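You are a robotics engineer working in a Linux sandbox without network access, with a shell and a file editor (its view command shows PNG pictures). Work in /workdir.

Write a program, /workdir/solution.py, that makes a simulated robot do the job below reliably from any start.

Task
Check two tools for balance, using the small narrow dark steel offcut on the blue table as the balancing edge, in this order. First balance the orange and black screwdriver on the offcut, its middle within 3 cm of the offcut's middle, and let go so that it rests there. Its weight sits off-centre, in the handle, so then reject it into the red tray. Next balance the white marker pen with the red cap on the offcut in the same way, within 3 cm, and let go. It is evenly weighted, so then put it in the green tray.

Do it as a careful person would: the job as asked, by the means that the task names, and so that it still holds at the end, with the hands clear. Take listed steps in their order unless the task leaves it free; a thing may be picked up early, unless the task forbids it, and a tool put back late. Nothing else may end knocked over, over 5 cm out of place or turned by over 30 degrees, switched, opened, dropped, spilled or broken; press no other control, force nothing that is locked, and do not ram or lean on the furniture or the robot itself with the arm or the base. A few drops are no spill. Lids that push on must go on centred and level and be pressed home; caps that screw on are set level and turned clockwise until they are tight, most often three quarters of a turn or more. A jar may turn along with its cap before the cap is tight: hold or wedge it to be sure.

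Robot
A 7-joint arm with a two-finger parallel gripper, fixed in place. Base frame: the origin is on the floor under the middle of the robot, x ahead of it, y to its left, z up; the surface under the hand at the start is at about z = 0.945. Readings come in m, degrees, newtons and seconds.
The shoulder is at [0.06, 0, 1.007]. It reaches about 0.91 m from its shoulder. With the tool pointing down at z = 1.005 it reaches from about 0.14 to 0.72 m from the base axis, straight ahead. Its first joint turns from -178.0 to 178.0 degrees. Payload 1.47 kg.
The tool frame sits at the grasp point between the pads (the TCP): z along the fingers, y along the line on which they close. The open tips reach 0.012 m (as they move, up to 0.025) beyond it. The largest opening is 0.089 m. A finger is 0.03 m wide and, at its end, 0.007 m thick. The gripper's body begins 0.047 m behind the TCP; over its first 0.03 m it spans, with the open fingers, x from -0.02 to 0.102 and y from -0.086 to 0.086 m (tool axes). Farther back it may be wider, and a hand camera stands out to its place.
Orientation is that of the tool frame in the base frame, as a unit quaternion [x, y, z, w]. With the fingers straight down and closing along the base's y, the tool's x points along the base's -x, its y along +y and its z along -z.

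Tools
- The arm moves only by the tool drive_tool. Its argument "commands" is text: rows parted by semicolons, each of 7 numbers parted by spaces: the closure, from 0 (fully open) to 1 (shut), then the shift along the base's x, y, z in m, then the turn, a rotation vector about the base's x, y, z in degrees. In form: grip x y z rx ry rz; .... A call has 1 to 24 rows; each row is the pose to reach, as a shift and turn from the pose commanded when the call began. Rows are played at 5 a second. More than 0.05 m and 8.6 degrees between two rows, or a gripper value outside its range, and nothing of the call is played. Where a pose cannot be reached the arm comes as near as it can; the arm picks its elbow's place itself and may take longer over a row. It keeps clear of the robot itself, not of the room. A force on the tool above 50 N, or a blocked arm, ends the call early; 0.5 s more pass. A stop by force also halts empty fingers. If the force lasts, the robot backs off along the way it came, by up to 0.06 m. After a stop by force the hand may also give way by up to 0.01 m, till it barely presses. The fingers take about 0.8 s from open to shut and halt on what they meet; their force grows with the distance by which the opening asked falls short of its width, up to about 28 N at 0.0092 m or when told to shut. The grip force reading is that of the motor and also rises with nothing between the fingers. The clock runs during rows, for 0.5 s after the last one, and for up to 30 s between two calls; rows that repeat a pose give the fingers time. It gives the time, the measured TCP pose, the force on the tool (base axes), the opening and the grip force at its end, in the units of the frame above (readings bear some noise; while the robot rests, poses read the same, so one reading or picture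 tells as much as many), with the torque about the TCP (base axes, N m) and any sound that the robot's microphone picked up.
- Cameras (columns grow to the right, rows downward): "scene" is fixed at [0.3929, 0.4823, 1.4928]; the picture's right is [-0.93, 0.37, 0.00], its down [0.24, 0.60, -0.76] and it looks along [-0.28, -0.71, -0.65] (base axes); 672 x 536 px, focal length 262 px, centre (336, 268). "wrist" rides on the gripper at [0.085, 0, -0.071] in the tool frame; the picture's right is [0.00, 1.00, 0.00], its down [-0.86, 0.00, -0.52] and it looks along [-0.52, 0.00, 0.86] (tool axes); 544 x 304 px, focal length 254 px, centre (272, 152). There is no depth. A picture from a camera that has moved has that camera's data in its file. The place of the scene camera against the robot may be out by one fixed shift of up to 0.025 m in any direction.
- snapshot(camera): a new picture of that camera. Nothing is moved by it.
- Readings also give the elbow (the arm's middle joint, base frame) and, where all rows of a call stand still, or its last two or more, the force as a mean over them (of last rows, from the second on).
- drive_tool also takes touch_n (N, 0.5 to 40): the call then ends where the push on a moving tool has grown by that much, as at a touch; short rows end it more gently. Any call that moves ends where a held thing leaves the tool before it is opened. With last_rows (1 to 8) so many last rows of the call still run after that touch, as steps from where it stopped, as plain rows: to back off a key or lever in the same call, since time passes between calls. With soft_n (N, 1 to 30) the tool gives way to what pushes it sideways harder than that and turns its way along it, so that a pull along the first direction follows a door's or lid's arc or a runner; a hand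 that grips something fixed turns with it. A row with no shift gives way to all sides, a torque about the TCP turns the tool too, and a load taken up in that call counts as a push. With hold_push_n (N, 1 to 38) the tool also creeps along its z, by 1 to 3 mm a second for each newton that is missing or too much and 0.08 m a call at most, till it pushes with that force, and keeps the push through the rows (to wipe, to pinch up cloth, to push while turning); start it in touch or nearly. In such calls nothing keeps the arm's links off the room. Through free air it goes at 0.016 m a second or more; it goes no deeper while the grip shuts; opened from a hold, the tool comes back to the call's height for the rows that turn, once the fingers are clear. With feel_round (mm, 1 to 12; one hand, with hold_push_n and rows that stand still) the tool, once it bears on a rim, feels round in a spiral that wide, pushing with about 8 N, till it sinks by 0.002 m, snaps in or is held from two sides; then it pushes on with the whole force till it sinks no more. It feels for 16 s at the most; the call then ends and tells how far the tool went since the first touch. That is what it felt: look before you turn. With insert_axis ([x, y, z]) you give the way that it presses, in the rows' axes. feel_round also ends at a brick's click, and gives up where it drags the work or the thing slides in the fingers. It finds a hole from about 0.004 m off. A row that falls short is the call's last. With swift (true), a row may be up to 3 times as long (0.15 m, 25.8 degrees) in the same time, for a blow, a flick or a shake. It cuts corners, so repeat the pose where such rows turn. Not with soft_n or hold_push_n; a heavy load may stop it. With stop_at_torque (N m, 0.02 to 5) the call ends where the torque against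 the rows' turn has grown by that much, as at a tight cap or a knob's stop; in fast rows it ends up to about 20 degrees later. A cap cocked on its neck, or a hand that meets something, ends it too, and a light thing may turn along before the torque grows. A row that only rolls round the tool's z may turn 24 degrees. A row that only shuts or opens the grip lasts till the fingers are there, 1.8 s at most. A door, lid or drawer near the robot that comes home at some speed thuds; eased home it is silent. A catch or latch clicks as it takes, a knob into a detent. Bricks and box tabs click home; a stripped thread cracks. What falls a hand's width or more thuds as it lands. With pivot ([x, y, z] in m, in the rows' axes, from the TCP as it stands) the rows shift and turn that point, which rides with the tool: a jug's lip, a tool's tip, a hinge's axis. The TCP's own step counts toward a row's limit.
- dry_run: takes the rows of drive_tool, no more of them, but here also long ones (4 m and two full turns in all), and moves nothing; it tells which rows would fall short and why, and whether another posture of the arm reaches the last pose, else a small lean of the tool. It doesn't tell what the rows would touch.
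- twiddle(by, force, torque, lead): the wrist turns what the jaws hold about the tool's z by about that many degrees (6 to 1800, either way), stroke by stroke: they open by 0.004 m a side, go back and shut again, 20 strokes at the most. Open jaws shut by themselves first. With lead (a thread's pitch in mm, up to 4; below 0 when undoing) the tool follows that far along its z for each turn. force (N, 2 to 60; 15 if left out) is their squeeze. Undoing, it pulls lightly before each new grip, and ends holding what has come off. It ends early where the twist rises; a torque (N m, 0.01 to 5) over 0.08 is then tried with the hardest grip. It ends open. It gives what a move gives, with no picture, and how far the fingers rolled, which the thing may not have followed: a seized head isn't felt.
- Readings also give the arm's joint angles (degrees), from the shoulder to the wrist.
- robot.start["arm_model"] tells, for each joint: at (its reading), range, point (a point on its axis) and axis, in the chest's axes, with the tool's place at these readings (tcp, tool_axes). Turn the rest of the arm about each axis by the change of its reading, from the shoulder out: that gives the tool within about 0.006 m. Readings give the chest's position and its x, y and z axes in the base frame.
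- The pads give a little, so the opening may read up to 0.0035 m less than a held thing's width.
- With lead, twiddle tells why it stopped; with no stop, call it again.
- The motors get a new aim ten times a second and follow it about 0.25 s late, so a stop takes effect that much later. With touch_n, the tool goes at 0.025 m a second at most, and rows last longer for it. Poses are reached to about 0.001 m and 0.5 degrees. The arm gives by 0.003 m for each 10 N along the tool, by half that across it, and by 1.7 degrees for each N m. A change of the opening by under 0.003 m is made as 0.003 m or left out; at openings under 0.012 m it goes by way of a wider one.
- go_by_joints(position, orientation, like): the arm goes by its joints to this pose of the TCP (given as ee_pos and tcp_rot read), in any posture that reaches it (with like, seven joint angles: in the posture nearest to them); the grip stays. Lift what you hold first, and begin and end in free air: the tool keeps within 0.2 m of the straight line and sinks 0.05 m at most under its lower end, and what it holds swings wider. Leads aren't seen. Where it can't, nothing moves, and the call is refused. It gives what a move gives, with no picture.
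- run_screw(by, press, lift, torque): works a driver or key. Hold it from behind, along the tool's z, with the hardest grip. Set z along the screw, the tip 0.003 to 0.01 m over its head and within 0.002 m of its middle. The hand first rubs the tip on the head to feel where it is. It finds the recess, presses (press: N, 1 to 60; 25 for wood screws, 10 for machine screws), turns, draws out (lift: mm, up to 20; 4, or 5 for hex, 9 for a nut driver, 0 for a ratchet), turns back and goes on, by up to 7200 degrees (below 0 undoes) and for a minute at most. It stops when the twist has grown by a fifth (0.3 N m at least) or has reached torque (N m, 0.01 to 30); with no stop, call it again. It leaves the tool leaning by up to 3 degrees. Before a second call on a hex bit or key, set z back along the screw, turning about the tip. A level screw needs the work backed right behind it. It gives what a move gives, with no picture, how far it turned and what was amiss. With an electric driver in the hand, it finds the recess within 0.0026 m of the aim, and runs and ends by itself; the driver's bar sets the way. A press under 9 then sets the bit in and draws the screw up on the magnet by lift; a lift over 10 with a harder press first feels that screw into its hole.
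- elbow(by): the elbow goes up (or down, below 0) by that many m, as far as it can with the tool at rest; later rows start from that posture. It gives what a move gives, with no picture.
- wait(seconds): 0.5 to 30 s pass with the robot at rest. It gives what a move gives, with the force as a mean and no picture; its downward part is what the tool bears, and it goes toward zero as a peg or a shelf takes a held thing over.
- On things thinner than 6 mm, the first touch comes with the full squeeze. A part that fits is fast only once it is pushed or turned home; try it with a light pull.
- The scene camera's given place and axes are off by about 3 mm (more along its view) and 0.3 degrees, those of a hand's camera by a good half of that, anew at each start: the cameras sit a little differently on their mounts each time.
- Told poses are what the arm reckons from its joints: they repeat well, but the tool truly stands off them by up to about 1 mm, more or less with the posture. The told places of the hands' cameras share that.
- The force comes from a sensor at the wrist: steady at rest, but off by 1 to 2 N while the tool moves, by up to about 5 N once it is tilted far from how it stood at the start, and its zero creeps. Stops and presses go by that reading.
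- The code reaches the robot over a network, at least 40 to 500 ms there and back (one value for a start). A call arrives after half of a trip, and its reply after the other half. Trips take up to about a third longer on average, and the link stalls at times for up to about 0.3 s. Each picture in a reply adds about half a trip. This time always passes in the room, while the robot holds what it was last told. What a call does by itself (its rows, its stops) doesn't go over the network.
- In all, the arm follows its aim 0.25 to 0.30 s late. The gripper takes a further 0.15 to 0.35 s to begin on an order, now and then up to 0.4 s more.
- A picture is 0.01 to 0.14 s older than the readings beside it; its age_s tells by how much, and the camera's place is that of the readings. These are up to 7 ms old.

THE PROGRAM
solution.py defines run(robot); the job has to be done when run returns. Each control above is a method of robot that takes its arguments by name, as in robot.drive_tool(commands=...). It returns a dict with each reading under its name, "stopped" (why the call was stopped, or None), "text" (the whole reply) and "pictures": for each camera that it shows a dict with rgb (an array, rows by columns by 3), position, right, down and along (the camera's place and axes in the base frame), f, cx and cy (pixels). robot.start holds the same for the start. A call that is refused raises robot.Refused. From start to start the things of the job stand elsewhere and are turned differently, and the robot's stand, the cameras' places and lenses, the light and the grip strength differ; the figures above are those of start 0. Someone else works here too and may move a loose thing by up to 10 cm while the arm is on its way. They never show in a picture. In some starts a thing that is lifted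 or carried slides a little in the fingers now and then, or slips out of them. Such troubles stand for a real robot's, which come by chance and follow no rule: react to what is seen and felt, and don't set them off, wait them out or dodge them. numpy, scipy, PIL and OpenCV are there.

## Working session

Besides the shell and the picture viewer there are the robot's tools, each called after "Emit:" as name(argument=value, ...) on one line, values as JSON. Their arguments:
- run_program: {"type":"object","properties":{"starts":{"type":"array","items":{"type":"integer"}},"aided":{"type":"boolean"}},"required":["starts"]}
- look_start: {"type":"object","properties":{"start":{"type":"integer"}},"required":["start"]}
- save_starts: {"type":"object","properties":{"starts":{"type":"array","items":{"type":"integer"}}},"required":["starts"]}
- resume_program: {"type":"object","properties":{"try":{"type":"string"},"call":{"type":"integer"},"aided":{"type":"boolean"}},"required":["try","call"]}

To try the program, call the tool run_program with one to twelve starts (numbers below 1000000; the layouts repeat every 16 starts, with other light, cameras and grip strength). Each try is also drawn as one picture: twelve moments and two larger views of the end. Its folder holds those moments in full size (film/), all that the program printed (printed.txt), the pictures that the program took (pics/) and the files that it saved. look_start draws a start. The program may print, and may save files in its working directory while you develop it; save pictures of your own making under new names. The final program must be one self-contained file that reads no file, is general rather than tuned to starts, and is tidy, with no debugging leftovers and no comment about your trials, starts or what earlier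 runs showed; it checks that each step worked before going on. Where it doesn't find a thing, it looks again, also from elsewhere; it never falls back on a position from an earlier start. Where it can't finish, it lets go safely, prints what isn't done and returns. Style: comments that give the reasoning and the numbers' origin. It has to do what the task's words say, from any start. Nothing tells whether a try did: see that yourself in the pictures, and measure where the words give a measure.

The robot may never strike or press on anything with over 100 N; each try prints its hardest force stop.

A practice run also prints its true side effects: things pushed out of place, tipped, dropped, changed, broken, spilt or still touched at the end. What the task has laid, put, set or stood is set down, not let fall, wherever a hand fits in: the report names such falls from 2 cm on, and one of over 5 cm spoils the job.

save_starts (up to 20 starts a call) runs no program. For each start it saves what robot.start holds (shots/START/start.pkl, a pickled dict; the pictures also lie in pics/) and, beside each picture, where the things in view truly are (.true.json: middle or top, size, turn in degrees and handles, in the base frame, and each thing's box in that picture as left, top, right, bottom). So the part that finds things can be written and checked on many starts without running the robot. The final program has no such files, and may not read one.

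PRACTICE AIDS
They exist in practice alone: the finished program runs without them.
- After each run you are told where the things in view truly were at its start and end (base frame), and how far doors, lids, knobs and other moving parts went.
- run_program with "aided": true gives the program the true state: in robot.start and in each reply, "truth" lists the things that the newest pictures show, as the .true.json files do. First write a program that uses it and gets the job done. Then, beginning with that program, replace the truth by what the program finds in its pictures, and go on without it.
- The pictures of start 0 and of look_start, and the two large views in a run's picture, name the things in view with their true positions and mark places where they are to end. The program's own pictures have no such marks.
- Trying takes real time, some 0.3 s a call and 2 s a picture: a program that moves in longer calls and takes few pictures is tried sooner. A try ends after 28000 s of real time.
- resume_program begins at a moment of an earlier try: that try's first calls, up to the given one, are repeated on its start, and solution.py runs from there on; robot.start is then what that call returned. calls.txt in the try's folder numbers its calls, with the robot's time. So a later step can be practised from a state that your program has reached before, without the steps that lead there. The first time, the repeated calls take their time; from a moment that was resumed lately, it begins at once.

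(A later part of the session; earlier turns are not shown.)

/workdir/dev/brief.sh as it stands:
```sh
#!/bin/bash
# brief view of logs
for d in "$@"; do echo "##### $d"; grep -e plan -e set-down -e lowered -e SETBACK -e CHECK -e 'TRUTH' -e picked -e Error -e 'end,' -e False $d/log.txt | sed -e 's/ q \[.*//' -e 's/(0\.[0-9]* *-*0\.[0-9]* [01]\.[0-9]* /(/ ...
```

```bash
cd /workdir; sed -n 1,330p dev/part2.py
```

```text
# ---------------------------------------------------------------------------------------------
# What is known of the table
# ---------------------------------------------------------------------------------------------

LOOK_RADIUS = 0.22  # round the point looked at: a thing moved by 0.1 m and half a screwdriver
CELL = 0.002        # of the map from above


def convex(mask):
    """The filled convex hull of a mask. An empty one tells nothing, and so rules out no cell."""
    if not mask.any():
        return np.ones_like(mask)
    return cv2.fillConvexPoly(np.zeros_like(mask), cv2.convexHull(cv2.findNonZero(mask)), 1)


class Table:
    """The things as last measured by the wrist camera, and a map of whatever else is in the way."""

    def __init__(self, scene, trays):
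        self.poses = {}
        self.cells = level_grid((0.0, 0.0), WORK_RADIUS + LOOK_RADIUS, CELL, TABLE_Z)
        self.cluttered = np.zeros(self.cells.shape[:2], bool)
        self.clutter_distance = np.ones(self.cells.shape[:2])
        # The floor is not blue either, so clutter only counts within the table's outline. That
        # is drawn in by 0.05 m in all, since the scene camera's error grows by its slanting view.
        outline = convex(cv2.erode((scene.sample(self.cells, BLUE) > 0.5).astype(np.uint8), np.ones((21, 21))))
        self.on_table = cv2.erode(outline, disc(29)) > 0
        # Tools are carried 0.12 m in from the edge, half way to the fixture, or over the trays.
        inner = cv2.erode(outline, disc(99))
        for point in trays:
            inner[self.index(point)] = 1
        self.inner = self.cells[convex(inner) > 0, :2]

    def index(self, points):
        steps = np.round((points - self.cells[0, 0]) / CELL).astype(int).clip(0, len(self.cells) - 1)
        return steps[..., 1], steps[..., 0]

    def over_floor(self, points):
        return self.cluttered[self.index(points)] & ~self.on_table[self.index(points)]

    def inland(self, pose):
        """The nearest pose from which a tool that slips would not fall or roll off the table."""
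        return np.array([*self.inner[apart(self.inner, pose).argmin()], *pose[2:]])

    def update(self, views, centre, sought, held):
        """Take in views of the place round a point; return the things that they show."""
        found, rest = set(), views
        for thing in THINGS:
            if thing is not held and self.track(thing, rest, centre, thing is sought):
                found.add(thing)
            if thing in self.poses:
                rest = [view.without(thing.pieces(self.poses[thing])) for view in rest]
        # Glare and the far side of tall things move from view to view, so a cell that is blue in
        # any view is free. Specks under 10 mm are stains.
        near = apart(self.cells, centre) < LOOK_RADIUS
        blue = np.array([view.sample(self.cells, BLUE) for view in views])
        other = np.any([view.sample(self.cells, BLUE) < 0.5 for view in rest], 0) & ~(blue >= 0.5).any(0)
        self.cluttered = np.where(near & np.isfinite(blue).any(0), other, self.cluttered)
        solid = cv2.morphologyEx((self.cluttered & self.on_table).astype(np.uint8), cv2.MORPH_OPEN, disc(5))
        outside, inside = (cv2.distanceTransform(m, cv2.DIST_L2, 5) for m in (1 - solid, solid))
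        self.clutter_distance = CELL * np.minimum(outside - inside, 500)
        return found

    def track(self, thing, views, centre, sought):
        """Follow a thing from its last pose, of which a part in sight will do, or find it anew.

        True fits have a quality of 0.6 and more. Look-alikes reach 0.2, except that the
        screwdriver's rims make a merit of 0.35 as the offcut.
        """
        old = None
        if thing in self.poses:
            old = refine(thing, views, self.poses[thing], ANY_WAY if thing in TOOLS else ON_THE_SURFACE)
            if old.seen < 0.2 and not sought:
                return False
        fits = [fit for fit in search(thing, views, centre, LOOK_RADIUS) if fit.quality > 0.4 and fit.seen > 0.35]
        if thing is OFFCUT:
            fits = [fit for fit in fits if merit(fit) > 0.45 and stands_free(fit.pose, views)]
        if old and old.quality > 0.45 and old.seen > 0.2:
            fits = [fit for fit in fits if merit(fit) > merit(old) + 0.05] + [old]
        if fits:
            self.poses[thing] = fits[0].pose
        elif old and old.quality < 0.3 and old.seen > 0.4:
            del self.poses[thing]  # its place is in sight, and empty
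        return bool(fits)

    def ground(self, tool):
        """The box under the tool's bearing (None for the bare table), and its surface's height."""
        pose = self.poses[tool]
        bearing = pose[:3] + tool.balance_at * direction(pose[3])
        for box in (OFFCUT, *TRAYS):
            if box in self.poses and box.outside(self.poses[box], bearing) < 0:
                return box, box.surface
        return None, TABLE_Z

    def flat_pose(self, tool):
        """The tool's pose with the exact height of its ground, or None if it doesn't lie flat on
        that. Heights are seen to 6 mm and slopes to 2.5 degrees; the fixture is 25 mm high, and a
        tool that has tipped off the offcut slopes by 7 degrees or more."""
        pose = self.poses[tool]
        flat = tool.resting(*pose[[0, 1, 3]], self.ground(tool)[1])
        return flat if abs(pose[2] - flat[2]) < 0.012 and abs(pose[4] - flat[4]) < 4.5 * DEG else None

    def clearance(self, points, tool, site):
        """Distance of points from the nearest obstacle, about a tool that lies at the site.
        What is no higher than the tool's underside is ground, not an obstacle."""
        clutter = self.clutter_distance[self.index(points)]
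        # Clutter is taken to be like the fixture: a 25 mm plate with studs well in from its edge.
        prisms = [(clutter, TABLE_Z + 0.026), (clutter + 0.06, TABLE_Z + 0.065)]
        distances = []
        for thing, pose in self.poses.items():
            if isinstance(thing, Box):
                level = thing.outside(pose, points)
                within = thing in TRAYS and thing.outside(pose, site[:3]) < 0
                prisms.append((-level - TRAY_WALL if within else level, thing.top))
            elif thing is not tool:
                distances.append(thing.distance(pose, points))
        underside = site[2] - tool.rest_height
        distances += [prism_distance(level, points[..., 2] - top)
                      for level, top in prisms if top > underside + 0.005]
        return np.min(distances, 0, initial=1.0) if distances else np.ones(points.shape[:-1])


# ---------------------------------------------------------------------------------------------
# Planning. Costs are scaled so that 1 is a slight drawback.
# ---------------------------------------------------------------------------------------------

GRAZE = 11                 # the cost of no clearance at all
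TRAVEL_Z = TABLE_Z + 0.12  # the tips and a held tool then pass 25 mm over tray rims and studs
HOVER = 0.03               # over a pick or a set-down, for a last look
LEANS = np.array([0, 12, 24, 32, 40, 48]) * DEG  # each 10 degrees gain up to 0.04 m of reach
PITCH_RANGE = (-20 * DEG, 55 * DEG)              # beyond it the camera or the housing is lowest
SLACKS = {0.018: 0.0, 0.012: 0.5, 0.007: 2.0}    # opening beyond the tool's width: its cost
BALANCE_LIMIT = 0.024      # level; with the tool's middle 18 mm higher this makes the task's 0.03


class Hold(namedtuple("Hold", "tool grip sign lean middle")):
    """How a tool sits in the hand. sign is 1 with its tip on the camera's side, else -1; lean is
    the hand's pitch against it; middle is its middle in the tool frame."""

    @classmethod
    def planned(cls, tool, grip, sign, lean):
        # The pad's lowest corner goes below the axis by the grip's sink. The stretch of the axis
        # that then crosses the pad is centred on the grip's place.
        width = min(2 * FINGER_HALF_WIDTH, grip.sink / max(np.sin(lean), 1e-6))
        depth = tip_reach(grip.width) - grip.sink / np.cos(lean) + width / 2 * np.tan(lean)
        contact = np.array([width / 2 - FINGER_HALF_WIDTH, 0.0, depth])
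        return cls(tool, grip, sign, lean, contact - grip.at * sign * direction(0.0, lean))

    def hand_pose(self, tool_pose):
        hand = tool_pose * [1, 1, 1, 1, self.sign] + [0, 0, 0, np.arccos(self.sign), self.lean]
        hand[..., 4] = np.clip(hand[..., 4], *PITCH_RANGE)
        hand[..., :3] -= hand_axes(hand) @ self.middle
        return hand

    def tool_pose(self, hand):
        middle = hand[:3] + hand_axes(hand) @ self.middle
        return np.array([*middle, hand[3] + np.arccos(self.sign), self.sign * (hand[4] - self.lean)])

    def after_sliding(self, hand, view, bias):
        """The hold as it shows in a view. The bias is the camera's error in the tool's place.

        One view cannot tell all of a pose, but between the pads a tool can only swing, sink and
        slide lengthwise. Contrast wavers by 0.05 with the background, so a change has to gain more.
        """
        pose = self.tool_pose(hand)
        changes = np.array(list(itertools.product(range(-40, 41), range(6), range(-5, 6))))
        swing, sink, slide = (changes * [2 * DEG, 0.002, 0.002]).T
        poses = pose + np.outer(swing, [0, 0, 0, 0, 1]) - np.outer(sink, [0, 0, 1, 0, 0])
        poses[:, :3] += self.grip.at * direction(*pose[3:])
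        poses[:, :3] += (slide - self.grip.at)[:, None] * direction(poses[:, 3], poses[:, 4])
        score, _ = contrast(self.tool, poses + [*(hand_axes(hand) @ bias), 0, 0], [view], blur=0.002)
        best = poses[np.argmax(score - 0.05 * np.sqrt(np.linalg.norm(changes, axis=1)))]
        return self._replace(lean=hand[4] - self.sign * best[4], middle=(best[:3] - hand[:3]) @ hand_axes(hand))

    def tool_points(self):
        """Points along both flanks and the underside of the tool, in the tool frame."""
        s = np.linspace(*self.tool.profile[[0, -1], 0], 25)[:, None]
        axis = direction(0.0, self.lean)
        outward = [(0, 1, 0), (0, -1, 0), np.cross(axis, (0, 1, 0))]
        return np.vstack([self.middle + s * self.sign * axis + self.tool.radius(s) * way for way in outward])


# The tool's pose, the hand's, and the fingers' opening as they come or go.
Stance = namedtuple("Stance", "cost site hand opening")


def best_stance(table, hold, sites, costs, room=0.010):
    """The cheapest of some sites for the held tool, counting in the arm's posture and the
    clearance, of which the room asked for is plenty. None if all are out of reach."""
    hands = hold.hand_pose(sites)
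    reach = stretch(raised(hands, HOVER))
    costs = costs + 0.3 * (twist(hands) / (90 * DEG)) ** 2 + 2 * ramp(reach, 0.59, MAX_STRETCH) ** 2
    usable = np.flatnonzero((reach < MAX_STRETCH) & (np.abs(twist(hands)) < MAX_TWIST) & np.isfinite(costs))
    shapes = {slack: hand_points(hold.grip.width + slack) for slack in SLACKS}
    flanks = hold.tool_points()
    best = None
    for k in usable[np.argsort(costs[usable])][:200]:
        if best and costs[k] >= best.cost:
            break
        axes = hand_axes(hands[k])
        for slack, shape in shapes.items():
            points = shape if len(sites) == 1 else np.vstack([shape, flanks])
            gap = table.clearance(hands[k, :3] + points @ axes.T, hold.tool, sites[k]).min()
            cost = costs[k] + SLACKS[slack] + GRAZE * max(0.0, 1 - gap / room) ** 2
            if not best or cost < best.cost:
                best = Stance(cost, sites[k], hands[k], hold.grip.width + slack)
    return best


def set_down_stance(table, hold, target, yaw):
    """Where on or in the target to lay the held tool, which comes with the given yaw."""
    tool, base = hold.tool, table.poses[target]
    steps = ([-0.008, 0, 0.008], [-0.005, 0, 0.005]) if target is OFFCUT else [np.linspace(-0.06, 0.06, 5)] * 2
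    along, across, angle = np.array(list(itertools.product(*steps, np.arange(0, 360, 10) * DEG))).T
    axis = direction(base[3] + angle)
    middles = base[:3] + np.stack([along, across, 0 * angle], 1) @ turn(UP, base[3]).T
    costs = 0.2 * (wrap(base[3] + angle - yaw) / (90 * DEG)) ** 2
    if target is OFFCUT:
        # Across the offcut as far as the bearing keeps 8 mm from its edges, and well within the
        # task's distance of its middle.
        middles -= tool.balance_at * axis
        margin = -np.max([target.outside(base, middles + s * axis) for s in tool.bearing], 0)
        off = apart(middles, base)
        costs += np.cos(angle) ** 2 + 10 * ramp(-margin, -0.010, -0.002) ** 2 + 2 * (off / BALANCE_LIMIT) ** 2
        # Should it tip, it had better land on the table; the screwdriver's weight is at its rear.
        costs += 1.5 * table.over_floor(middles - 0.07 * axis)
        costs[(margin < 0.003) | (off > BALANCE_LIMIT - 0.004)] = np.inf
    else:
        costs += (apart(middles, base) / 0.05) ** 2
    sites = tool.resting(middles[:, 0], middles[:, 1], base[3] + angle, target.surface)
    return best_stance(table, hold, sites, costs, room=0.010 if target is OFFCUT else 0.025)


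def plan_pick(table, tool, target, tried):
    """The hold, and the stance to pick with, that are cheapest along with the set-down to follow.
    A hold costs more if one like it has failed with the tool lying as it does now."""
    site = table.flat_pose(tool)
    site = table.poses[tool] if site is None else site
    failed = [hold for hold, stance in tried if apart(stance.site, site) < 0.01]
    options = []
    for grip, sign, lean in itertools.product(tool.grips, (1, -1), LEANS):
        hold = Hold.planned(tool, grip, sign, lean)
        cost = grip.cost + (lean / (30 * DEG)) ** 2
        cost += sum(2 * (grip is old.grip) + (sign == old.sign) for old in failed)
        # The camera sees, and a lean can level, a weight that sags on the camera's side.
        cost += 30 * max(0.0, sign * (grip.at - tool.balance_at))
        stance = best_stance(table, hold, site[None], np.array([cost]))
        if stance:
            options.append((stance, hold))
    best, least = None, np.inf
    for stance, hold in sorted(options, key=lambda option: option[0].cost):
        goal = set_down_stance(table, hold, target, site[3]) if stance.cost < least else None
        if goal and stance.cost + goal.cost < least:
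            best, least = (hold, stance, goal), stance.cost + goal.cost
    if not best:
        raise Setback(f"no grip on the {tool.name} is within reach")
    return best


def plan_stroke(table, tool):
    """Where the shut fingertips, edge on to a wall, can press on a tool that lies along it, and
    the way in which they then roll it out. None if it doesn't lie so or is out of reach."""
    site = table.flat_pose(tool)
    if site is None or table.ground(tool)[0] is OFFCUT:
        return None
    middle, radius = site[:3] + tool.balance_at * direction(*site[3:]), tool.radius(tool.balance_at)
    wall = min(site[3] + np.array([90, -90]) * DEG,
               key=lambda yaw: table.clearance(middle + 0.03 * direction(yaw), tool, site))
    sign = 1 if abs(wrap(wall - azimuth(site))) < MAX_TWIST else -1
    for lean in np.array([0, 10, 20]) * DEG:
        # The wall is a radius or more beyond the tool's axis; the tips keep 4 mm short of that.
        hand = np.array([*middle, wall + np.arccos(sign), sign * lean])
        hand[:3] -= hand_axes(hand) @ [sign * (FINGER_HALF_WIDTH + 0.004 - radius), 0, tip_reach(0) + radius]
        if stretch(raised(hand, HOVER)) < MAX_STRETCH:
            # The tool rolls as far on the tips as on the table, so the way halves their slopes.
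            return hand, np.array([*-direction(wall, lean / 2), 0, 0])
    return None


def overhead(pose, height):
    """The pose at that height or above, drawn toward the robot as far as the reach demands."""
    pose = raised(pose, max(0.0, height - pose[2]))
    while stretch(pose) > MAX_STRETCH and apart(pose, SHOULDER) > 0.2:
        pose[:3] -= 0.004 * direction(azimuth(pose))
    return pose


# ---------------------------------------------------------------------------------------------
# The arm
# ---------------------------------------------------------------------------------------------

EMPTY = 0.0015  # shut fingers read zero; the thinnest part gripped is 5 mm


class Arm:
    """Moves by absolute poses, and knows what it holds."""

    def __init__(self, robot):
        self.robot, self.reading = robot, robot.start
        self.closure = 0.0
        self.hold = None
        self.first_hold, self.bias = None, None

    @property
    def pose(self):
        x = Rotation.from_quat(self.reading["tcp_rot"]).apply([1.0, 0.0, 0.0])
        return np.array([*self.reading["ee_pos"], np.arctan2(x[1], x[0]), np.arcsin(x[2])])

    def drive(self, poses, **options):
        turned_back = Rotation.from_quat(self.reading["tcp_rot"]).inv()
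        turns = (Rotation.from_matrix(hand_axes(poses)) * turned_back).as_rotvec(degrees=True)
        rows = np.column_stack([np.full(len(poses), self.closure), poses[:, :3] - self.pose[:3], turns])
        commands = "; ".join(" ".join(f"{value:.5f}" for value in row) for row in rows)
        self.reading = self.robot.drive_tool(commands=commands, **options)
        if self.hold and self.reading["opening"] < EMPTY:
            tool, self.hold = self.hold.tool, None
            raise Slip(f"the {tool.name} slipped out of the fingers")

    def glide(self, goal, step, **options):
        """Go straight toward a pose by rows of at most that step; tell whether a force stopped it.
        The hand turns the way that keeps the last joint in its range."""
        start, goal = self.pose, goal.copy()
        start[3], goal[3] = (azimuth(pose) + twist(pose) for pose in (start, goal))
        change = goal - start
        count = int(max(np.linalg.norm(change[:3]) / step, np.linalg.norm(change[3:]) / (7 * DEG))) + 1
        path = np.linspace(start, goal, count + 1)[1:]
        for part in np.array_split(path, (count + 23) // 24):
            self.drive(part, **options)
```

```bash
cd /workdir; sed -n 331,800p dev/part2.py
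```

```text
            if self.reading["stopped"] or np.linalg.norm(self.pose[:3] - part[-1, :3]) > 0.004:
                return bool(self.reading["stopped"])
        return False

    def move(self, goal, step):
        """Go through free air."""
        self.glide(goal, step)
        if np.linalg.norm(self.pose[:3] - goal[:3]) > 0.006:
            raise Setback(f"the arm fell short ({self.reading['stopped']})")

    def travel(self, goal=None):
        """Rise clear of all on the table, then go to a pose at that height or above. A tool that
        is held off its balance may sag, so it is carried higher. Any tool is carried gently
        (0.1 m/s), so that it would not be thrown far if it slipped."""
        height = TRAVEL_Z + (abs(self.hold.grip.at - self.hold.tool.balance_at) if self.hold else 0.0)
        if self.pose[2] < height - 0.005:
            self.move(overhead(self.pose, height), step=0.008 if self.hold else 0.02)
        if goal is not None:
            self.move(overhead(goal, height), step=0.02 if self.hold else 0.035)

    def feel(self, goal, step):
        """Go toward a pose until something is touched; return how far short of it that was.
        The force reading wanders by up to 2 N in motion, and a stop comes 0.3 s late."""
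        self.glide(goal, step, touch_n=2.5)
        return np.linalg.norm(self.pose[:3] - goal[:3])

    def set_opening(self, opening):
        self.closure = float(np.clip(1 - opening / FULL_OPENING, 0, 1))
        self.reading = self.robot.drive_tool(commands=f"{self.closure:.4f} 0 0 0 0 0 0")

    def unwind(self):
        """Take the posture with the elbow up and the wrist mid-range, with the camera on the far
        side. This goes by the joints and may sag by 0.05 m, so it is done high up."""
        self.travel(raised(self.pose, max(0.0, TRAVEL_Z + 0.08 - self.pose[2])))
        pose = overhead(np.array([*self.pose[:3], azimuth(self.pose), 0.0]), TRAVEL_Z)
        with contextlib.suppress(self.robot.Refused):  # rows then turn the hand as well as they can
            self.reading = self.robot.go_by_joints(
                position=pose[:3].tolist(), orientation=Rotation.from_matrix(hand_axes(pose)).as_quat().tolist(),
                like=[float(azimuth(pose) / DEG), 0, 0, 90, 0, 70, 0])

    def take(self, hold):
        """Note a new hold while it is still exact, and where the camera shows the tool then."""
        pose = hold.tool_pose(self.pose)
        seen = refine(hold.tool, [self.view()], pose, free=np.array([1, 1, 1, 0, 0]), scale=0.5).pose
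        self.hold = self.first_hold = hold
        self.bias = (seen - pose)[:3] @ hand_axes(self.pose)

    def view(self):
        """The wrist camera's view without the fingers. A held tool is measured in it, in case it
        has slid, and is blanked out too."""
        hand = self.pose
        slices = hand[:3] + finger_slices(self.reading["opening"], FINGER_OUTLINE[:, 0]) @ hand_axes(hand).T
        fingers = [np.vstack(pair) for finger in slices for pair in zip(finger, finger[1:])]
        view = View(self.robot.snapshot(camera="wrist")["pictures"]["wrist"]).without(fingers, margin=5)
        if not self.hold:
            return view
        self.hold = self.first_hold.after_sliding(hand, view, self.bias)
        shown = self.hold.tool_pose(hand) + [*(hand_axes(hand) @ self.bias), 0, 0]
        return view.without(self.hold.tool.pieces(shown), margin=6)

    def scene(self):
        """The scene camera's view, with the hand back where it began and so out of the way."""
        home = np.array([*self.robot.start["ee_pos"], 0.0, self.pose[4]])
        self.travel(home + [0, 0, 0, azimuth(home), 0])
        return View(self.robot.snapshot(camera="scene")["pictures"]["scene"])


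# ---------------------------------------------------------------------------------------------
# The job
# ---------------------------------------------------------------------------------------------

STEPS = [(SCREWDRIVER, OFFCUT), (SCREWDRIVER, RED_TRAY), (MARKER, OFFCUT), (MARKER, GREEN_TRAY)]
ATTEMPTS = 9  # a step may meet a moved thing, several slips and a wall, one after another
SIGHT = np.array([-0.45, 0.0, 0.893])  # in the tool frame: into the picture, clear of the fingers


def scene_leads(view):
    """Points where each thing may be, the likeliest first."""
    leads = {}
    for thing in THINGS:
        fits = [fit for fit in search(thing, [view]) if merit(fit) > 0.2]
        leads[thing] = [fit.pose[:3] for fit in fits]
        if fits:
            view = view.without(thing.pieces(fits[0].pose), margin=1)
    return leads


class Job:
    def __init__(self, robot):
        scene = View(robot.start["pictures"]["scene"])
        self.robot, self.arm = robot, Arm(robot)
        self.hints = {thing: points[0] for thing, points in scene_leads(scene).items() if points}
        self.table = Table(scene, [self.hints[tray] for tray in TRAYS if tray in self.hints])
        self.tried = []         # the hold and stance of each pick in this step
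        self.carry_twist = 0.0  # the hand's twist for the coming set-down

    def look(self, thing, point, distance):
        """Take two views of a point from side by side; tell whether they show the thing."""
        arm = self.arm
        if arm.hold:  # the tool stays level, and wide of the point so as not to hide it
            yaw = azimuth(point) + self.carry_twist
            pose, side = np.array([0, 0, 0, yaw, np.clip(arm.hold.lean, *PITCH_RANGE)]), 0.075
        else:  # from afar the arm needs the lean, which also turns the camera straight down
            lean = CAMERA_LEAN * ramp(apart(point, SHOULDER), 0.3, 0.55)
            pose, side = np.array([0, 0, 0, azimuth(point), lean]), 0.05
        spots = [point - hand_axes(pose) @ (CAMERA_AT + distance * SIGHT + [0, y, 0]) for y in (-side, side)]
        if arm.hold:
            spots = [self.table.inland(spot) for spot in spots]
            arm.travel(self.table.inland(arm.pose))
        views = []
        for spot in sorted(spots, key=lambda spot: apart(spot, arm.pose)):
            arm.travel(np.array([*spot, *pose[3:]]))
            views.append(arm.view())
        found = self.table.update(views, point, thing, arm.hold and arm.hold.tool)
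        self.hints.update({each: self.table.poses[each][:3] for each in found})
        return thing in found

    def leads(self, thing):
        """Points to look at: where it was last seen, where the scene camera sees it now, and
        where a search of the whole table from higher up shows it."""
        if thing in self.hints:
            yield self.hints[thing]
        yield from scene_leads(self.arm.scene())[thing]
        coarse = slice(None, None, round(0.2 / CELL))
        points = self.table.cells[coarse, coarse][self.table.on_table[coarse, coarse]]
        points = points[apart(points, SHOULDER) < WORK_RADIUS - 0.1]
        for point in points[np.argsort(azimuth(points))]:
            if self.look(thing, point, 0.33):
                yield self.hints[thing]

    def locate(self, thing):
        """Measure a thing with the wrist camera, from where it is in the middle of the views."""
        distance = 0.33 if thing in TRAYS and not self.arm.hold else 0.22
        for point in self.leads(thing):
            for _ in range(3):
                if not self.look(thing, np.array([*point[:2], TABLE_Z + thing.rest_height]), distance):
                    break
                if apart(self.hints[thing], point) < 0.05:
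                    return
                point = self.hints[thing]
        raise Setback(f"the {thing.name} is nowhere to be seen")

    def pick(self, hold, stance):
        arm, tool = self.arm, hold.tool
        self.tried.append((hold, stance))
        arm.travel(stance.hand)
        arm.set_opening(stance.opening)
        blocked = arm.feel(raised(stance.hand, HOVER), step=0.005) > 0.004
        # Someone may have moved it while the hand was on its way.
        fit = refine(tool, [arm.view()], stance.site)
        if fit.quality < 0.4 or apart(fit.pose, stance.site) > 0.006 or abs(fit.pose[3] - stance.site[3]) > 4 * DEG:
            raise Setback(f"the {tool.name} has moved")
        if blocked or arm.feel(stance.hand, step=0.003) > hold.grip.sink - 0.002:
            raise Setback(f"the fingers met something by the {tool.name}")
        arm.set_opening(0.0)
        # The pads give by up to 3.5 mm, and the handle's width varies by 3 mm as it lies.
        if not max(EMPTY, hold.grip.width - 0.007) < arm.reading["opening"] < hold.grip.width + 0.005:
            arm.set_opening(stance.opening)
            raise Setback(f"the fingers did not close on the {tool.name}")
        del self.table.poses[tool]
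        arm.take(hold)
        arm.travel()
        arm.view()

    def roll_out(self, hand, way):
        """Roll a tool 30 mm out from a wall. It goes half as far as the tips, which must not run
        off its top, so the strokes start short. 1 mm past the touch they press with 3 N."""
        arm = self.arm
        arm.travel(hand)
        arm.set_opening(0.0)
        for length in (0.005, 0.010, 0.018, 0.030):
            if (arm.feel(raised(hand, 0.012), step=0.005) > 0.004
                    or not 0.001 < arm.feel(raised(hand, -0.004), step=0.0012) < 0.009):
                break  # on the wall's top, or beside the tool
            pressed = raised(arm.pose, -0.001)
            arm.move(pressed, step=0.001)
            arm.move(pressed + length * way, step=0.002)
            arm.move(raised(arm.pose, 0.012), step=0.004)

    def lower(self, site):
        """Lower the held tool till it bears; return how high over the site that was.
        The last rows of 1.2 mm keep the push after the late stop to about 6 N."""
        arm, hand = self.arm, self.arm.hold.hand_pose(site)
        if arm.feel(raised(hand, 0.010), step=0.003) < 0.002:
            arm.feel(raised(hand, -0.03), step=0.0012)
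        return arm.pose[2] - hand[2]

    def let_go(self, opening):
        arm = self.arm
        self.hints[arm.hold.tool] = arm.hold.tool_pose(arm.pose)[:3]
        arm.hold = None
        arm.set_opening(opening)
        arm.move(overhead(arm.pose, arm.pose[2] + HOVER), step=0.006)

    def place(self, target):
        arm, table = self.arm, self.table
        for _ in range(3):
            self.locate(target)
            base = table.poses[target]
            stance = set_down_stance(table, arm.hold, target, arm.hold.tool_pose(arm.pose)[3])
            if not stance:
                break
            arm.travel(stance.hand)
            if arm.feel(raised(stance.hand, HOVER), step=0.005) > 0.004:
                continue
            # The tool may have slid on the way, or someone may have moved the target.
            fit = refine(target, [arm.view()], base)
            if fit.seen > 0.2 and (fit.quality < 0.3 or apart(fit.pose, base) > 2 * target.blur):
                continue
            arm.move(raised(arm.hold.hand_pose(stance.site), HOVER), step=0.005)
            # Higher, it bears on something else; lower, there is nothing under it.
            if -0.015 < self.lower(stance.site) < 0.010:
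                self.let_go(stance.opening)
                return
        raise Setback(f"the {arm.hold.tool.name} could not be laid on the {target.name}")

    def free_hand(self):
        """Rise and open. A tool that is still held is first laid back where it came from."""
        arm = self.arm
        if arm.hold:
            origin = self.tried[-1][1]
            with contextlib.suppress(Setback):
                arm.travel(arm.hold.hand_pose(origin.site))
            with contextlib.suppress(Setback):
                if arm.hold:
                    self.lower(origin.site)
                    self.let_go(origin.opening)
        arm.travel()
        arm.set_opening(FULL_OPENING)

    def check(self, tool, target):
        """Leave the tool to itself for a while, then see that it lies as the task asks."""
        self.free_hand()
        self.arm.reading = self.robot.wait(seconds=2)
        self.locate(tool)
        if self.table.ground(tool)[0] is not target or self.table.flat_pose(tool) is None:
            raise Setback(f"the {tool.name} does not lie flat on the {target.name}")
        if target is OFFCUT and apart(self.table.poses[tool], self.table.poses[target]) > BALANCE_LIMIT:
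            raise Setback(f"the {tool.name} is too far from the offcut's middle")

    def transfer(self, tool, target):
        self.arm.unwind()
        # The trays are measured even where they are only in the way.
        for tray in TRAYS:
            if tray not in self.table.poses and tray is not target:
                self.locate(tray)
        self.locate(target)
        self.locate(tool)
        if target not in self.table.poses:
            raise Setback(f"the {target.name} has moved")
        hold, stance, goal = plan_pick(self.table, tool, target, self.tried)
        stroke = plan_stroke(self.table, tool) if stance.cost > GRAZE else None
        if stroke:
            self.roll_out(*stroke)
            raise Setback(f"the {tool.name} had to be rolled out from a wall first")
        self.carry_twist = twist(goal.hand)
        try:
            self.pick(hold, stance)
            self.place(target)
        except Slip:
            self.hints[tool] = self.arm.pose[:3]  # a move ends where the tool leaves the hand
            raise
        self.check(tool, target)

    def do(self, tool, target):
        """One step, begun again after each setback; tell whether it was done."""
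        self.tried = []
        for _ in range(ATTEMPTS):
            try:
                self.free_hand()
                self.transfer(tool, target)
                return True
            except (Setback, self.robot.Refused) as why:
                print(f"{tool.name} to {target.name}: {why}")
        return False


def run(robot):
    job = Job(robot)
    for number, (tool, target) in enumerate(STEPS):
        if not job.do(tool, target):
            print("Not done: " + ", ".join(f"{a.name} to {b.name}" for a, b in STEPS[number:]))
            break
    with contextlib.suppress(Setback, robot.Refused):
        job.free_hand()
        job.arm.unwind()
```

```bash
cd /workdir; dev/brief.sh runs/018_start51 runs/018_start71; cat runs/018_start51/printed.txt; echo; cat runs/018_start71/printed.txt; ls runs/018_start51 runs/018_start51/film; cat dev/debug.py
```

```text
##### runs/018_start51
[ 19  38.2] plan grip 0.022 sign -1 lean 0 cost 3.4 open 0.0240 (yaw 45 pitch 3.0) gap 8.4
[ 28  57.4] picked; opening 0.0059 force 27.5
[ 33  63.6] set-down cost 1.3 open 0.0240 rel 20 off 11.3 gap 45.9
[ 39  77.5] lowered: -0.1 mm high (yaw -167 pitch -3.0)
[ 48  90.2] CHECK ok screwdriver offcut est off 10.9 
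[ 59 109.6] plan grip -0.015 sign -1 lean 0 cost 0.0 open 0.0460 (yaw 13 pitch 3.0) gap 77.2
[ 67 126.2] SETBACK the screwdriver slipped out of the fingers
[ 79 145.9] plan grip -0.047 sign -1 lean 0 cost 2.9 open 0.0515 (yaw 14 pitch 3.0) gap 54.8
[ 87 162.2] SETBACK the screwdriver slipped out of the fingers
[ 99 181.4] plan grip -0.015 sign -1 lean 0 cost 4.0 open 0.0460 (yaw 15 pitch 3.0) gap 68.8
[108 199.1] picked; opening 0.0287 force 28.0
[113 208.0] set-down cost 0.1 open 0.0460 rel 130 off 0.0 gap 24.1
[119 221.3] lowered: 0.8 mm high (yaw 175 pitch -3.0)
[128 234.8] CHECK ok screwdriver red tray est off 0.7 
[139 250.4] plan grip 0.000 sign -1 lean 0 cost 0.1 open 0.0360 (yaw 45 pitch 0.0) gap 97.9
[143 259.7] SETBACK the marker pen has moved
[159 279.6] plan grip 0.000 sign -1 lean 0 cost 0.0 open 0.0360 (yaw 24 pitch 0.0) gap 100.9
[168 296.5] picked; opening 0.0168 force 28.1
[173 303.2] set-down cost 0.2 open 0.0360 rel 80 off 0.0 gap 80.3
[179 315.1] lowered: -0.6 mm high (yaw -107 pitch 0.0)
[188 329.6] CHECK ok marker pen offcut est off 1.8 
[199 348.3] plan grip 0.000 sign -1 lean 24 cost 0.8 open 0.0360 (yaw 73 pitch 24.0) gap 70.1
[208 365.6] picked; opening 0.0168 force 27.5
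[214 376.4] set-down cost 0.0 open 0.0360 rel 50 off 0.0 gap 48.6
[216 381.2] SETBACK the marker pen slipped out of the fingers
[228 396.3] plan grip 0.000 sign -1 lean 24 cost 0.9 open 0.0360 (yaw -58 pitch 24.0) gap 47.1
[237 413.1] picked; opening 0.0168 force 28.0
[242 418.0] set-down cost 0.2 open 0.0360 rel 50 off 0.0 gap 47.9
[248 431.0] lowered: -0.8 mm high (yaw 123 pitch 0.0)
[257 443.9] CHECK ok marker pen green tray est off 0.8 
[260 452.1] end, cpu 52
##### runs/018_start71
[ 19  39.9] plan grip -0.015 sign -1 lean 0 cost 0.1 open 0.0460 (yaw 45 pitch 3.0) gap 84.2
[ 28  61.7] picked; opening 0.0288 force 28.1
[ 30  66.2] SETBACK the screwdriver slipped out of the fingers
[ 41  82.5] plan grip -0.015 sign -1 lean 0 cost 0.1 open 0.0460 (yaw 43 pitch 3.0) gap 80.7
[ 50 103.8] picked; opening 0.0291 force 28.2
[ 55 112.0] set-down cost 1.4 open 0.0460 rel 170 off 10.7 gap 11.6
[ 61 127.1] lowered: 1.1 mm high (yaw -172 pitch -3.0)
[ 70 142.0] CHECK ok screwdriver offcut est off 8.4 
[ 81 160.6] plan grip -0.015 sign -1 lean 0 cost 0.0 open 0.0460 (yaw 8 pitch 3.0) gap 62.3
[ 90 180.3] picked; opening 0.0288 force 28.2
[ 95 188.8] set-down cost 0.1 open 0.0460 rel 130 off 0.0 gap 24.1
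[101 203.5] lowered: 1.0 mm high (yaw 162 pitch -3.0)
[110 219.0] CHECK ok screwdriver red tray est off 6.0 
[121 237.0] plan grip 0.000 sign -1 lean 0 cost 0.1 open 0.0360 (yaw 45 pitch 0.0) gap 14.0
[130 258.1] picked; opening 0.0168 force 27.9
[135 267.9] set-down cost 0.1 open 0.0360 rel 100 off 0.0 gap 45.7
[141 282.2] lowered: 0.3 mm high (yaw 118 pitch 0.0)
[150 297.5] CHECK ok marker pen offcut est off 1.9 
[161 317.4] plan grip 0.000 sign -1 lean 32 cost 1.2 open 0.0360 (yaw -63 pitch 32.0) gap 56.6
[170 336.9] picked; opening 0.0168 force 27.7
[175 347.0]   look green tray [ 0.594 -0.595  0.965] 0.22 False
[183 374.6]   look green tray [ 0.584 -0.601  0.965] 0.22 False
[188 382.0]   look green tray [ 0.584 -0.601  0.965] 0.22 False
[198 397.7]   look green tray [ 0.591 -0.596  0.965] 0.22 False
[208 420.2]   look green tray [ 0.598 -0.605  0.965] 0.22 False
[218 436.4]   look green tray [ 0.597 -0.599  0.965] 0.22 False
[225 451.2] SETBACK the marker pen slipped out of the fingers
[236 469.6] plan grip 0.000 sign -1 lean 32 cost 1.2 open 0.0360 (yaw -23 pitch 32.0) gap 23.5
[245 488.9] picked; opening 0.0168 force 28.5
[250 496.0]   look green tray [ 0.591 -0.596  0.965] 0.22 False
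[258 523.1]   look green tray [ 0.584 -0.601  0.965] 0.22 False
[262 530.3] SETBACK the marker pen slipped out of the fingers
[273 548.0] plan grip 0.000 sign -1 lean 32 cost 1.2 open 0.0360 (yaw -26 pitch 32.0) gap 27.3
[282 567.9] picked; opening 0.0168 force 4.1
[287 575.4]   look green tray [ 0.597 -0.591  0.965] 0.22 False
[295 604.0]   look green tray [ 0.584 -0.601  0.965] 0.22 False
[300 611.2]   look green tray [ 0.584 -0.601  0.965] 0.22 False
[305 618.7] set-down cost 0.4 open 0.0360 rel 10 off 30.0 gap 28.3
[311 632.4] lowered: 3.9 mm high (yaw 134 pitch 0.0)
[320 648.8] CHECK ok marker pen green tray est off 29.1 
[323 656.4] end, cpu 74
screwdriver to red tray: the screwdriver slipped out of the fingers
screwdriver to red tray: the screwdriver slipped out of the fingers
marker pen to offcut: the marker pen has moved
marker pen to green tray: the marker pen slipped out of the fingers

screwdriver to offcut: the screwdriver slipped out of the fingers
marker pen to green tray: the marker pen slipped out of the fingers
marker pen to green tray: the marker pen slipped out of the fingers
runs/018_start51:
calls.txt
film
film.png
log.txt
pics
printed.txt
solution.py

runs/018_start51/film:
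00_0s.png
01_31s.png
02_57s.png
03_77s.png
04_102s.png
05_129s.png
06_160s.png
07_206s.png
08_260s.png
09_306s.png
10_377s.png
11_452s.png


# ===================== development logging (not part of the final program) =====================
import time as _time, traceback as _tb
_N = {'cross screwdriver': SCREWDRIVER, 'marker pen': MARKER, 'steel offcut': OFFCUT, 'red scrap tray': RED_TRAY, 'green finished work tray': GREEN_TRAY}
_truth = {}
_log = None
_raw = {}
_pic = [None]
_held = []
_calls = [0, 0.0]
np.set_printoptions(precision=3, suppress=True, linewidth=170)
def LOG(*a):
    print('[%3d %5.1f]' % tuple(_calls), *a, file=_log, flush=True)
def _take(r):
    for t in r.get('truth') or []:
        th = _N.get(t['name'])
        if th:
            new = np.array([*t['centre'], t['yaw'] * DEG, t.get('tilt', 0)])
            if th in _truth and isinstance(th, Box) and apart(new, _truth[th]) > 0.002:
                LOG('TRUTH moved', th.name, (new - _truth[th])[:4])
            _truth[th] = new; _raw[th] = t
class _Proxy:
    def __init__(s, r):
        s._r = r; s.start = r.start; s.Refused = r.Refused; _take(r.start)
    def __getattr__(s, k):
        f = getattr(s._r, k)
        def g(**kw):
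            _calls[0] += 1
            r = f(**kw); _take(r)
            if k == 'snapshot': _pic[0] = r['pictures'].get('wrist')
            _calls[1] = r.get('t', _calls[1])
            if r.get('stopped'): LOG('  stop:', r['stopped'][:70], 'z %.4f' % r['ee_pos'][2], 'F', r['force'])
            for line in r['text'].split('\n'):
                if 'sound' in line or 'heard' in line or 'thud' in line: LOG('  ', line[:150])
            return r
        return g
def _err(th, pose):
    if th not in _truth: return '-'
    t = _truth[th]; d = pose[:3] - t[:3]
    dy = wrap(pose[3] - t[3]) if isinstance(th, Tool) else wrap(2 * (pose[3] - t[3])) / 2
    return 'err along %.1f lat %.1f z %.1f yaw %.1f (tilt %.1f)' % (d @ direction(t[3]) * 1e3, d @ direction(t[3] + np.pi / 2) * 1e3, d[2] * 1e3, dy / DEG, t[4])
def _wrap(cls, name, after=None, before=None):
    f = getattr(cls, name)
    def g(self, *a, **k):
        b = before(self, *a, **k) if before else None
        r = f(self, *a, **k)
        if after: after(self, r, *a, **k)
        return r
    setattr(cls, name, g)
def _desc(p): return '(%.3f %.3f %.4f yaw %.0f pitch %.1f)' % (*p[:3], wrap(p[3]) / DEG, p[4] / DEG)
_wrap(Job, 'locate', lambda s, r, th: LOG('located', th.name, _desc(s.table.poses[th]), _err(th, s.table.poses[th])))
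_wrap(Job, 'look', lambda s, r, th, p, d: LOG('  look', th.name, p, d, r, 'q', np.round(s.arm.reading['joint angles']).astype(int)))
_wrap(Job, 'transfer', before=lambda s, a, b: LOG('=== transfer', a.name, '->', b.name))
_wrap(Job, 'pick', lambda s, r, h, st: LOG('picked; opening', s.arm.reading['opening'], 'force', s.arm.reading['grasp_force'], 'q', np.round(s.arm.reading['joint angles']).astype(int)),
      before=lambda s, h, st: LOG('plan grip %.3f sign %d lean %.0f cost %.1f open %.4f' % (h.grip.at, h.sign, h.lean / DEG, st.cost, st.opening), _desc(st.hand), 'gap %.1f' % (1e3 * s.table.clearance(st.hand[:3] + hand_points(st.opening) @ hand_axes(st.hand).T, h.tool, st.site).min())))
_wrap(Job, 'lower', lambda s, r, st: LOG('lowered: %.1f mm high' % (r * 1e3), _desc(st), 'q', np.round(s.arm.reading['joint angles']).astype(int)))
def _view(s, r):
    if s.hold:
        h = s.hold
        if h.tool in _truth:
            LOG('  TRUE middle', (_truth[h.tool][:3] - s.pose[:3]) @ hand_axes(s.pose) * 1e3, 'foot/top', _raw[h.tool].get('foot_top_z'))
            _held.append(dict(pic=dict(_pic[0]), hand=s.pose, opening=s.reading['opening'], tool=h.tool.name, grip=h.grip.at, sign=h.sign, lean=h.lean, middle=h.middle, truth=_raw[h.tool], call=_calls[0], t=_calls[1]))
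        LOG('  held: middle', s.hold.middle * 1e3, 'lean %.1f' % (s.hold.lean / DEG), 'open', s.reading['opening'], _err(s.hold.tool, s.hold.tool_pose(s.pose)))
_wrap(Arm, 'view', _view)
def _checked(s, r, tool, target):
    t = _truth
    LOG('CHECK ok', tool.name, target.name, 'est off %.1f' % (1e3 * apart(s.table.poses[tool], s.table.poses[target])),
        ('true off %.1f z %.4f tilt %.1f' % (1e3 * apart(t[tool], t[target]), t[tool][2], t[tool][4])) if tool in t and target in t else '')
_wrap(Job, 'check', _checked)
_sds = set_down_stance
def set_down_stance(table, hold, target, yaw):
    st = _sds(table, hold, target, yaw)
    if st and hold.tool not in table.poses:
        pts = np.vstack([hand_points(st.opening), hold.tool_points()])
        LOG('set-down cost %.1f open %.4f rel %.0f off %.1f gap %.1f' % (st.cost, st.opening, wrap(st.site[3] - table.poses[target][3]) / DEG, 1e3 * apart(st.site, table.poses[target]), 1e3 * table.clearance(st.hand[:3] + pts @ hand_axes(st.hand).T, hold.tool, st.site).min()))
    return st
_si = Setback.__init__
Setback.__init__ = lambda s, why: (LOG('SETBACK', why), _si(s, why))[1]
_run = run
def run(robot):
    global _log
    _log = open('log.txt', 'w')
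    try:
        _run(_Proxy(robot))
    except Exception:
        LOG(_tb.format_exc()); raise
    if _held: __import__('pickle').dump(_held, open('held.pkl', 'wb'))
    LOG('end, cpu %.0f' % _time.process_time())
```

```bash
cd /workdir; sed -n '/^\[188/,$p' runs/018_start51/log.txt | cut -c1-200; sed -n '205,262p' runs/018_start51/calls.txt | cut -c1-160
```

```text
[188 329.6]   look marker pen [0.638 0.027 0.954] 0.22 True q [ -3 -12  12 125  -1  36   6]
[188 329.6] located marker pen (0.639 0.026 0.9622 yaw -107 pitch -1.0) -
[188 329.6] CHECK ok marker pen offcut est off 1.8 
[189 332.1] === transfer marker pen -> green tray
[195 341.4]   look green tray [ 0.506 -0.586  0.965] 0.33 True q [-38  22 -27  67  16  64 -12]
[195 341.4] located green tray (0.506 -0.586 0.9650 yaw 73 pitch 0.0) -
[199 348.3]   look marker pen [0.639 0.026 0.954] 0.22 True q [ -2 -12  10 125  -2  36   8]
[199 348.3] located marker pen (0.639 0.027 0.9624 yaw -107 pitch -1.0) -
[199 348.3] plan grip 0.000 sign -1 lean 24 cost 0.8 open 0.0360 (0.639 0.026 0.9871 yaw 73 pitch 24.0) gap 70.1
[208 365.6]   held: middle [-8.624  0.    21.616] lean 24.0 open 0.0168 -
[208 365.6] picked; opening 0.0168 force 27.5 q [ -4  16  -4  85  25  77 -86]
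[212 374.3]   held: middle [-6.722 -0.    22.234] lean 18.0 open 0.0168 -
[214 376.4]   held: middle [-10.251   0.     25.271] lean 26.0 open 0.0168 -
[214 376.4]   look green tray [ 0.506 -0.586  0.965] 0.22 True q [-34  30 -32  69  23  62 -19]
[214 376.4] located green tray (0.505 -0.586 0.9650 yaw 73 pitch 0.0) -
[214 376.4] set-down cost 0.0 open 0.0360 rel 50 off 0.0 gap 48.6
[216 381.2]   stop: stopped in row 9: the held thing left the tool; the commanded pose is  z 1.0284 F [0.1, -0.1, 0.5]
[216 381.2] SETBACK the marker pen slipped out of the fingers
[218 384.4] === transfer marker pen -> green tray
[224 391.0]   look green tray [ 0.505 -0.586  0.965] 0.33 True q [-55  19  -4  68   4  62  -6]
[224 391.0] located green tray (0.506 -0.586 0.9650 yaw 73 pitch 0.0) -
[228 396.3]   look marker pen [ 0.504 -0.589  0.954] 0.22 True q [-44  19  -4  88  -2  42   5]
[228 396.3] located marker pen (0.503 -0.589 0.9575 yaw 122 pitch -0.4) -
[228 396.3] plan grip 0.000 sign -1 lean 24 cost 0.9 open 0.0360 (0.503 -0.589 0.9811 yaw -58 pitch 24.0) gap 47.1
[237 413.1]   held: middle [-8.624  0.    21.616] lean 24.0 open 0.0168 -
[237 413.1] picked; opening 0.0168 force 28.0 q [-50  38  -4  56   0  62   5]
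[240 415.9]   held: middle [-8.624 -0.    21.616] lean 24.0 open 0.0168 -
[242 418.0]   held: middle [-8.624  0.    21.616] lean 24.0 open 0.0168 -
[242 418.0]   look green tray [ 0.505 -0.586  0.965] 0.22 True q [-43  29  -3  66  -3  61  12]
[242 418.0] located green tray (0.505 -0.586 0.9650 yaw 73 pitch 0.0) -
[242 418.0] set-down cost 0.2 open 0.0360 rel 50 off 0.0 gap 47.9
[245 424.1]   held: middle [-11.088  -0.     27.087] lean 24.0 open 0.0165 -
[248 431.0]   stop: stopped in row 12: the force on the tool changed by as much as was ask z 0.9863 F [0.2, 0.1, 0.9]
[248 431.0] lowered: -0.8 mm high (0.505 -0.586 0.9578 yaw 123 pitch 0.0) q [-50  36  -4  72   0  48   4]
[257 443.9]   look marker pen [ 0.506 -0.586  0.954] 0.22 True q [-54  19  -4  88   6  42  -8]
[257 443.9] located marker pen (0.506 -0.586 0.9564 yaw 124 pitch -0.6) -
[257 443.9] CHECK ok marker pen green tray est off 0.8 
[260 452.1] end, cpu 52
205 362.5 s drive_tool
206 362.7 s snapshot
207 365.6 s drive_tool
208 365.8 s snapshot
209 367.0 s drive_tool
210 370.6 s drive_tool
211 374.3 s drive_tool
212 374.5 s snapshot
213 376.4 s drive_tool
214 376.6 s snapshot
215 379.0 s drive_tool
216 381.2 s drive_tool
217 382.5 s drive_tool
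218 384.4 s drive_tool
219 385.9 s drive_tool
220 387.5 s go_by_joints
221 389.3 s drive_tool
222 389.5 s snapshot
223 391.0 s drive_tool
224 391.3 s snapshot
225 394.4 s drive_tool
226 394.7 s snapshot
227 396.3 s drive_tool
228 396.5 s snapshot
229 400.3 s drive_tool
230 402.1 s drive_tool
231 405.1 s drive_tool
232 405.3 s snapshot
233 408.2 s drive_tool
234 409.8 s drive_tool
235 410.0 s snapshot
236 413.1 s drive_tool
237 413.3 s snapshot
238 414.4 s drive_tool
239 415.9 s drive_tool
240 416.1 s snapshot
241 418.0 s drive_tool
242 418.3 s snapshot
243 421.1 s drive_tool
244 424.1 s drive_tool
245 424.3 s snapshot
246 425.7 s drive_tool
247 427.8 s drive_tool
248 431.0 s drive_tool
249 432.3 s drive_tool
250 434.2 s drive_tool
251 435.6 s drive_tool
252 437.4 s drive_tool
253 440.1 s wait
254 442.3 s drive_tool
255 442.5 s snapshot
256 443.9 s drive_tool
257 444.2 s snapshot
258 447.3 s drive_tool
259 449.5 s drive_tool
260 452.1 s go_by_joints
```

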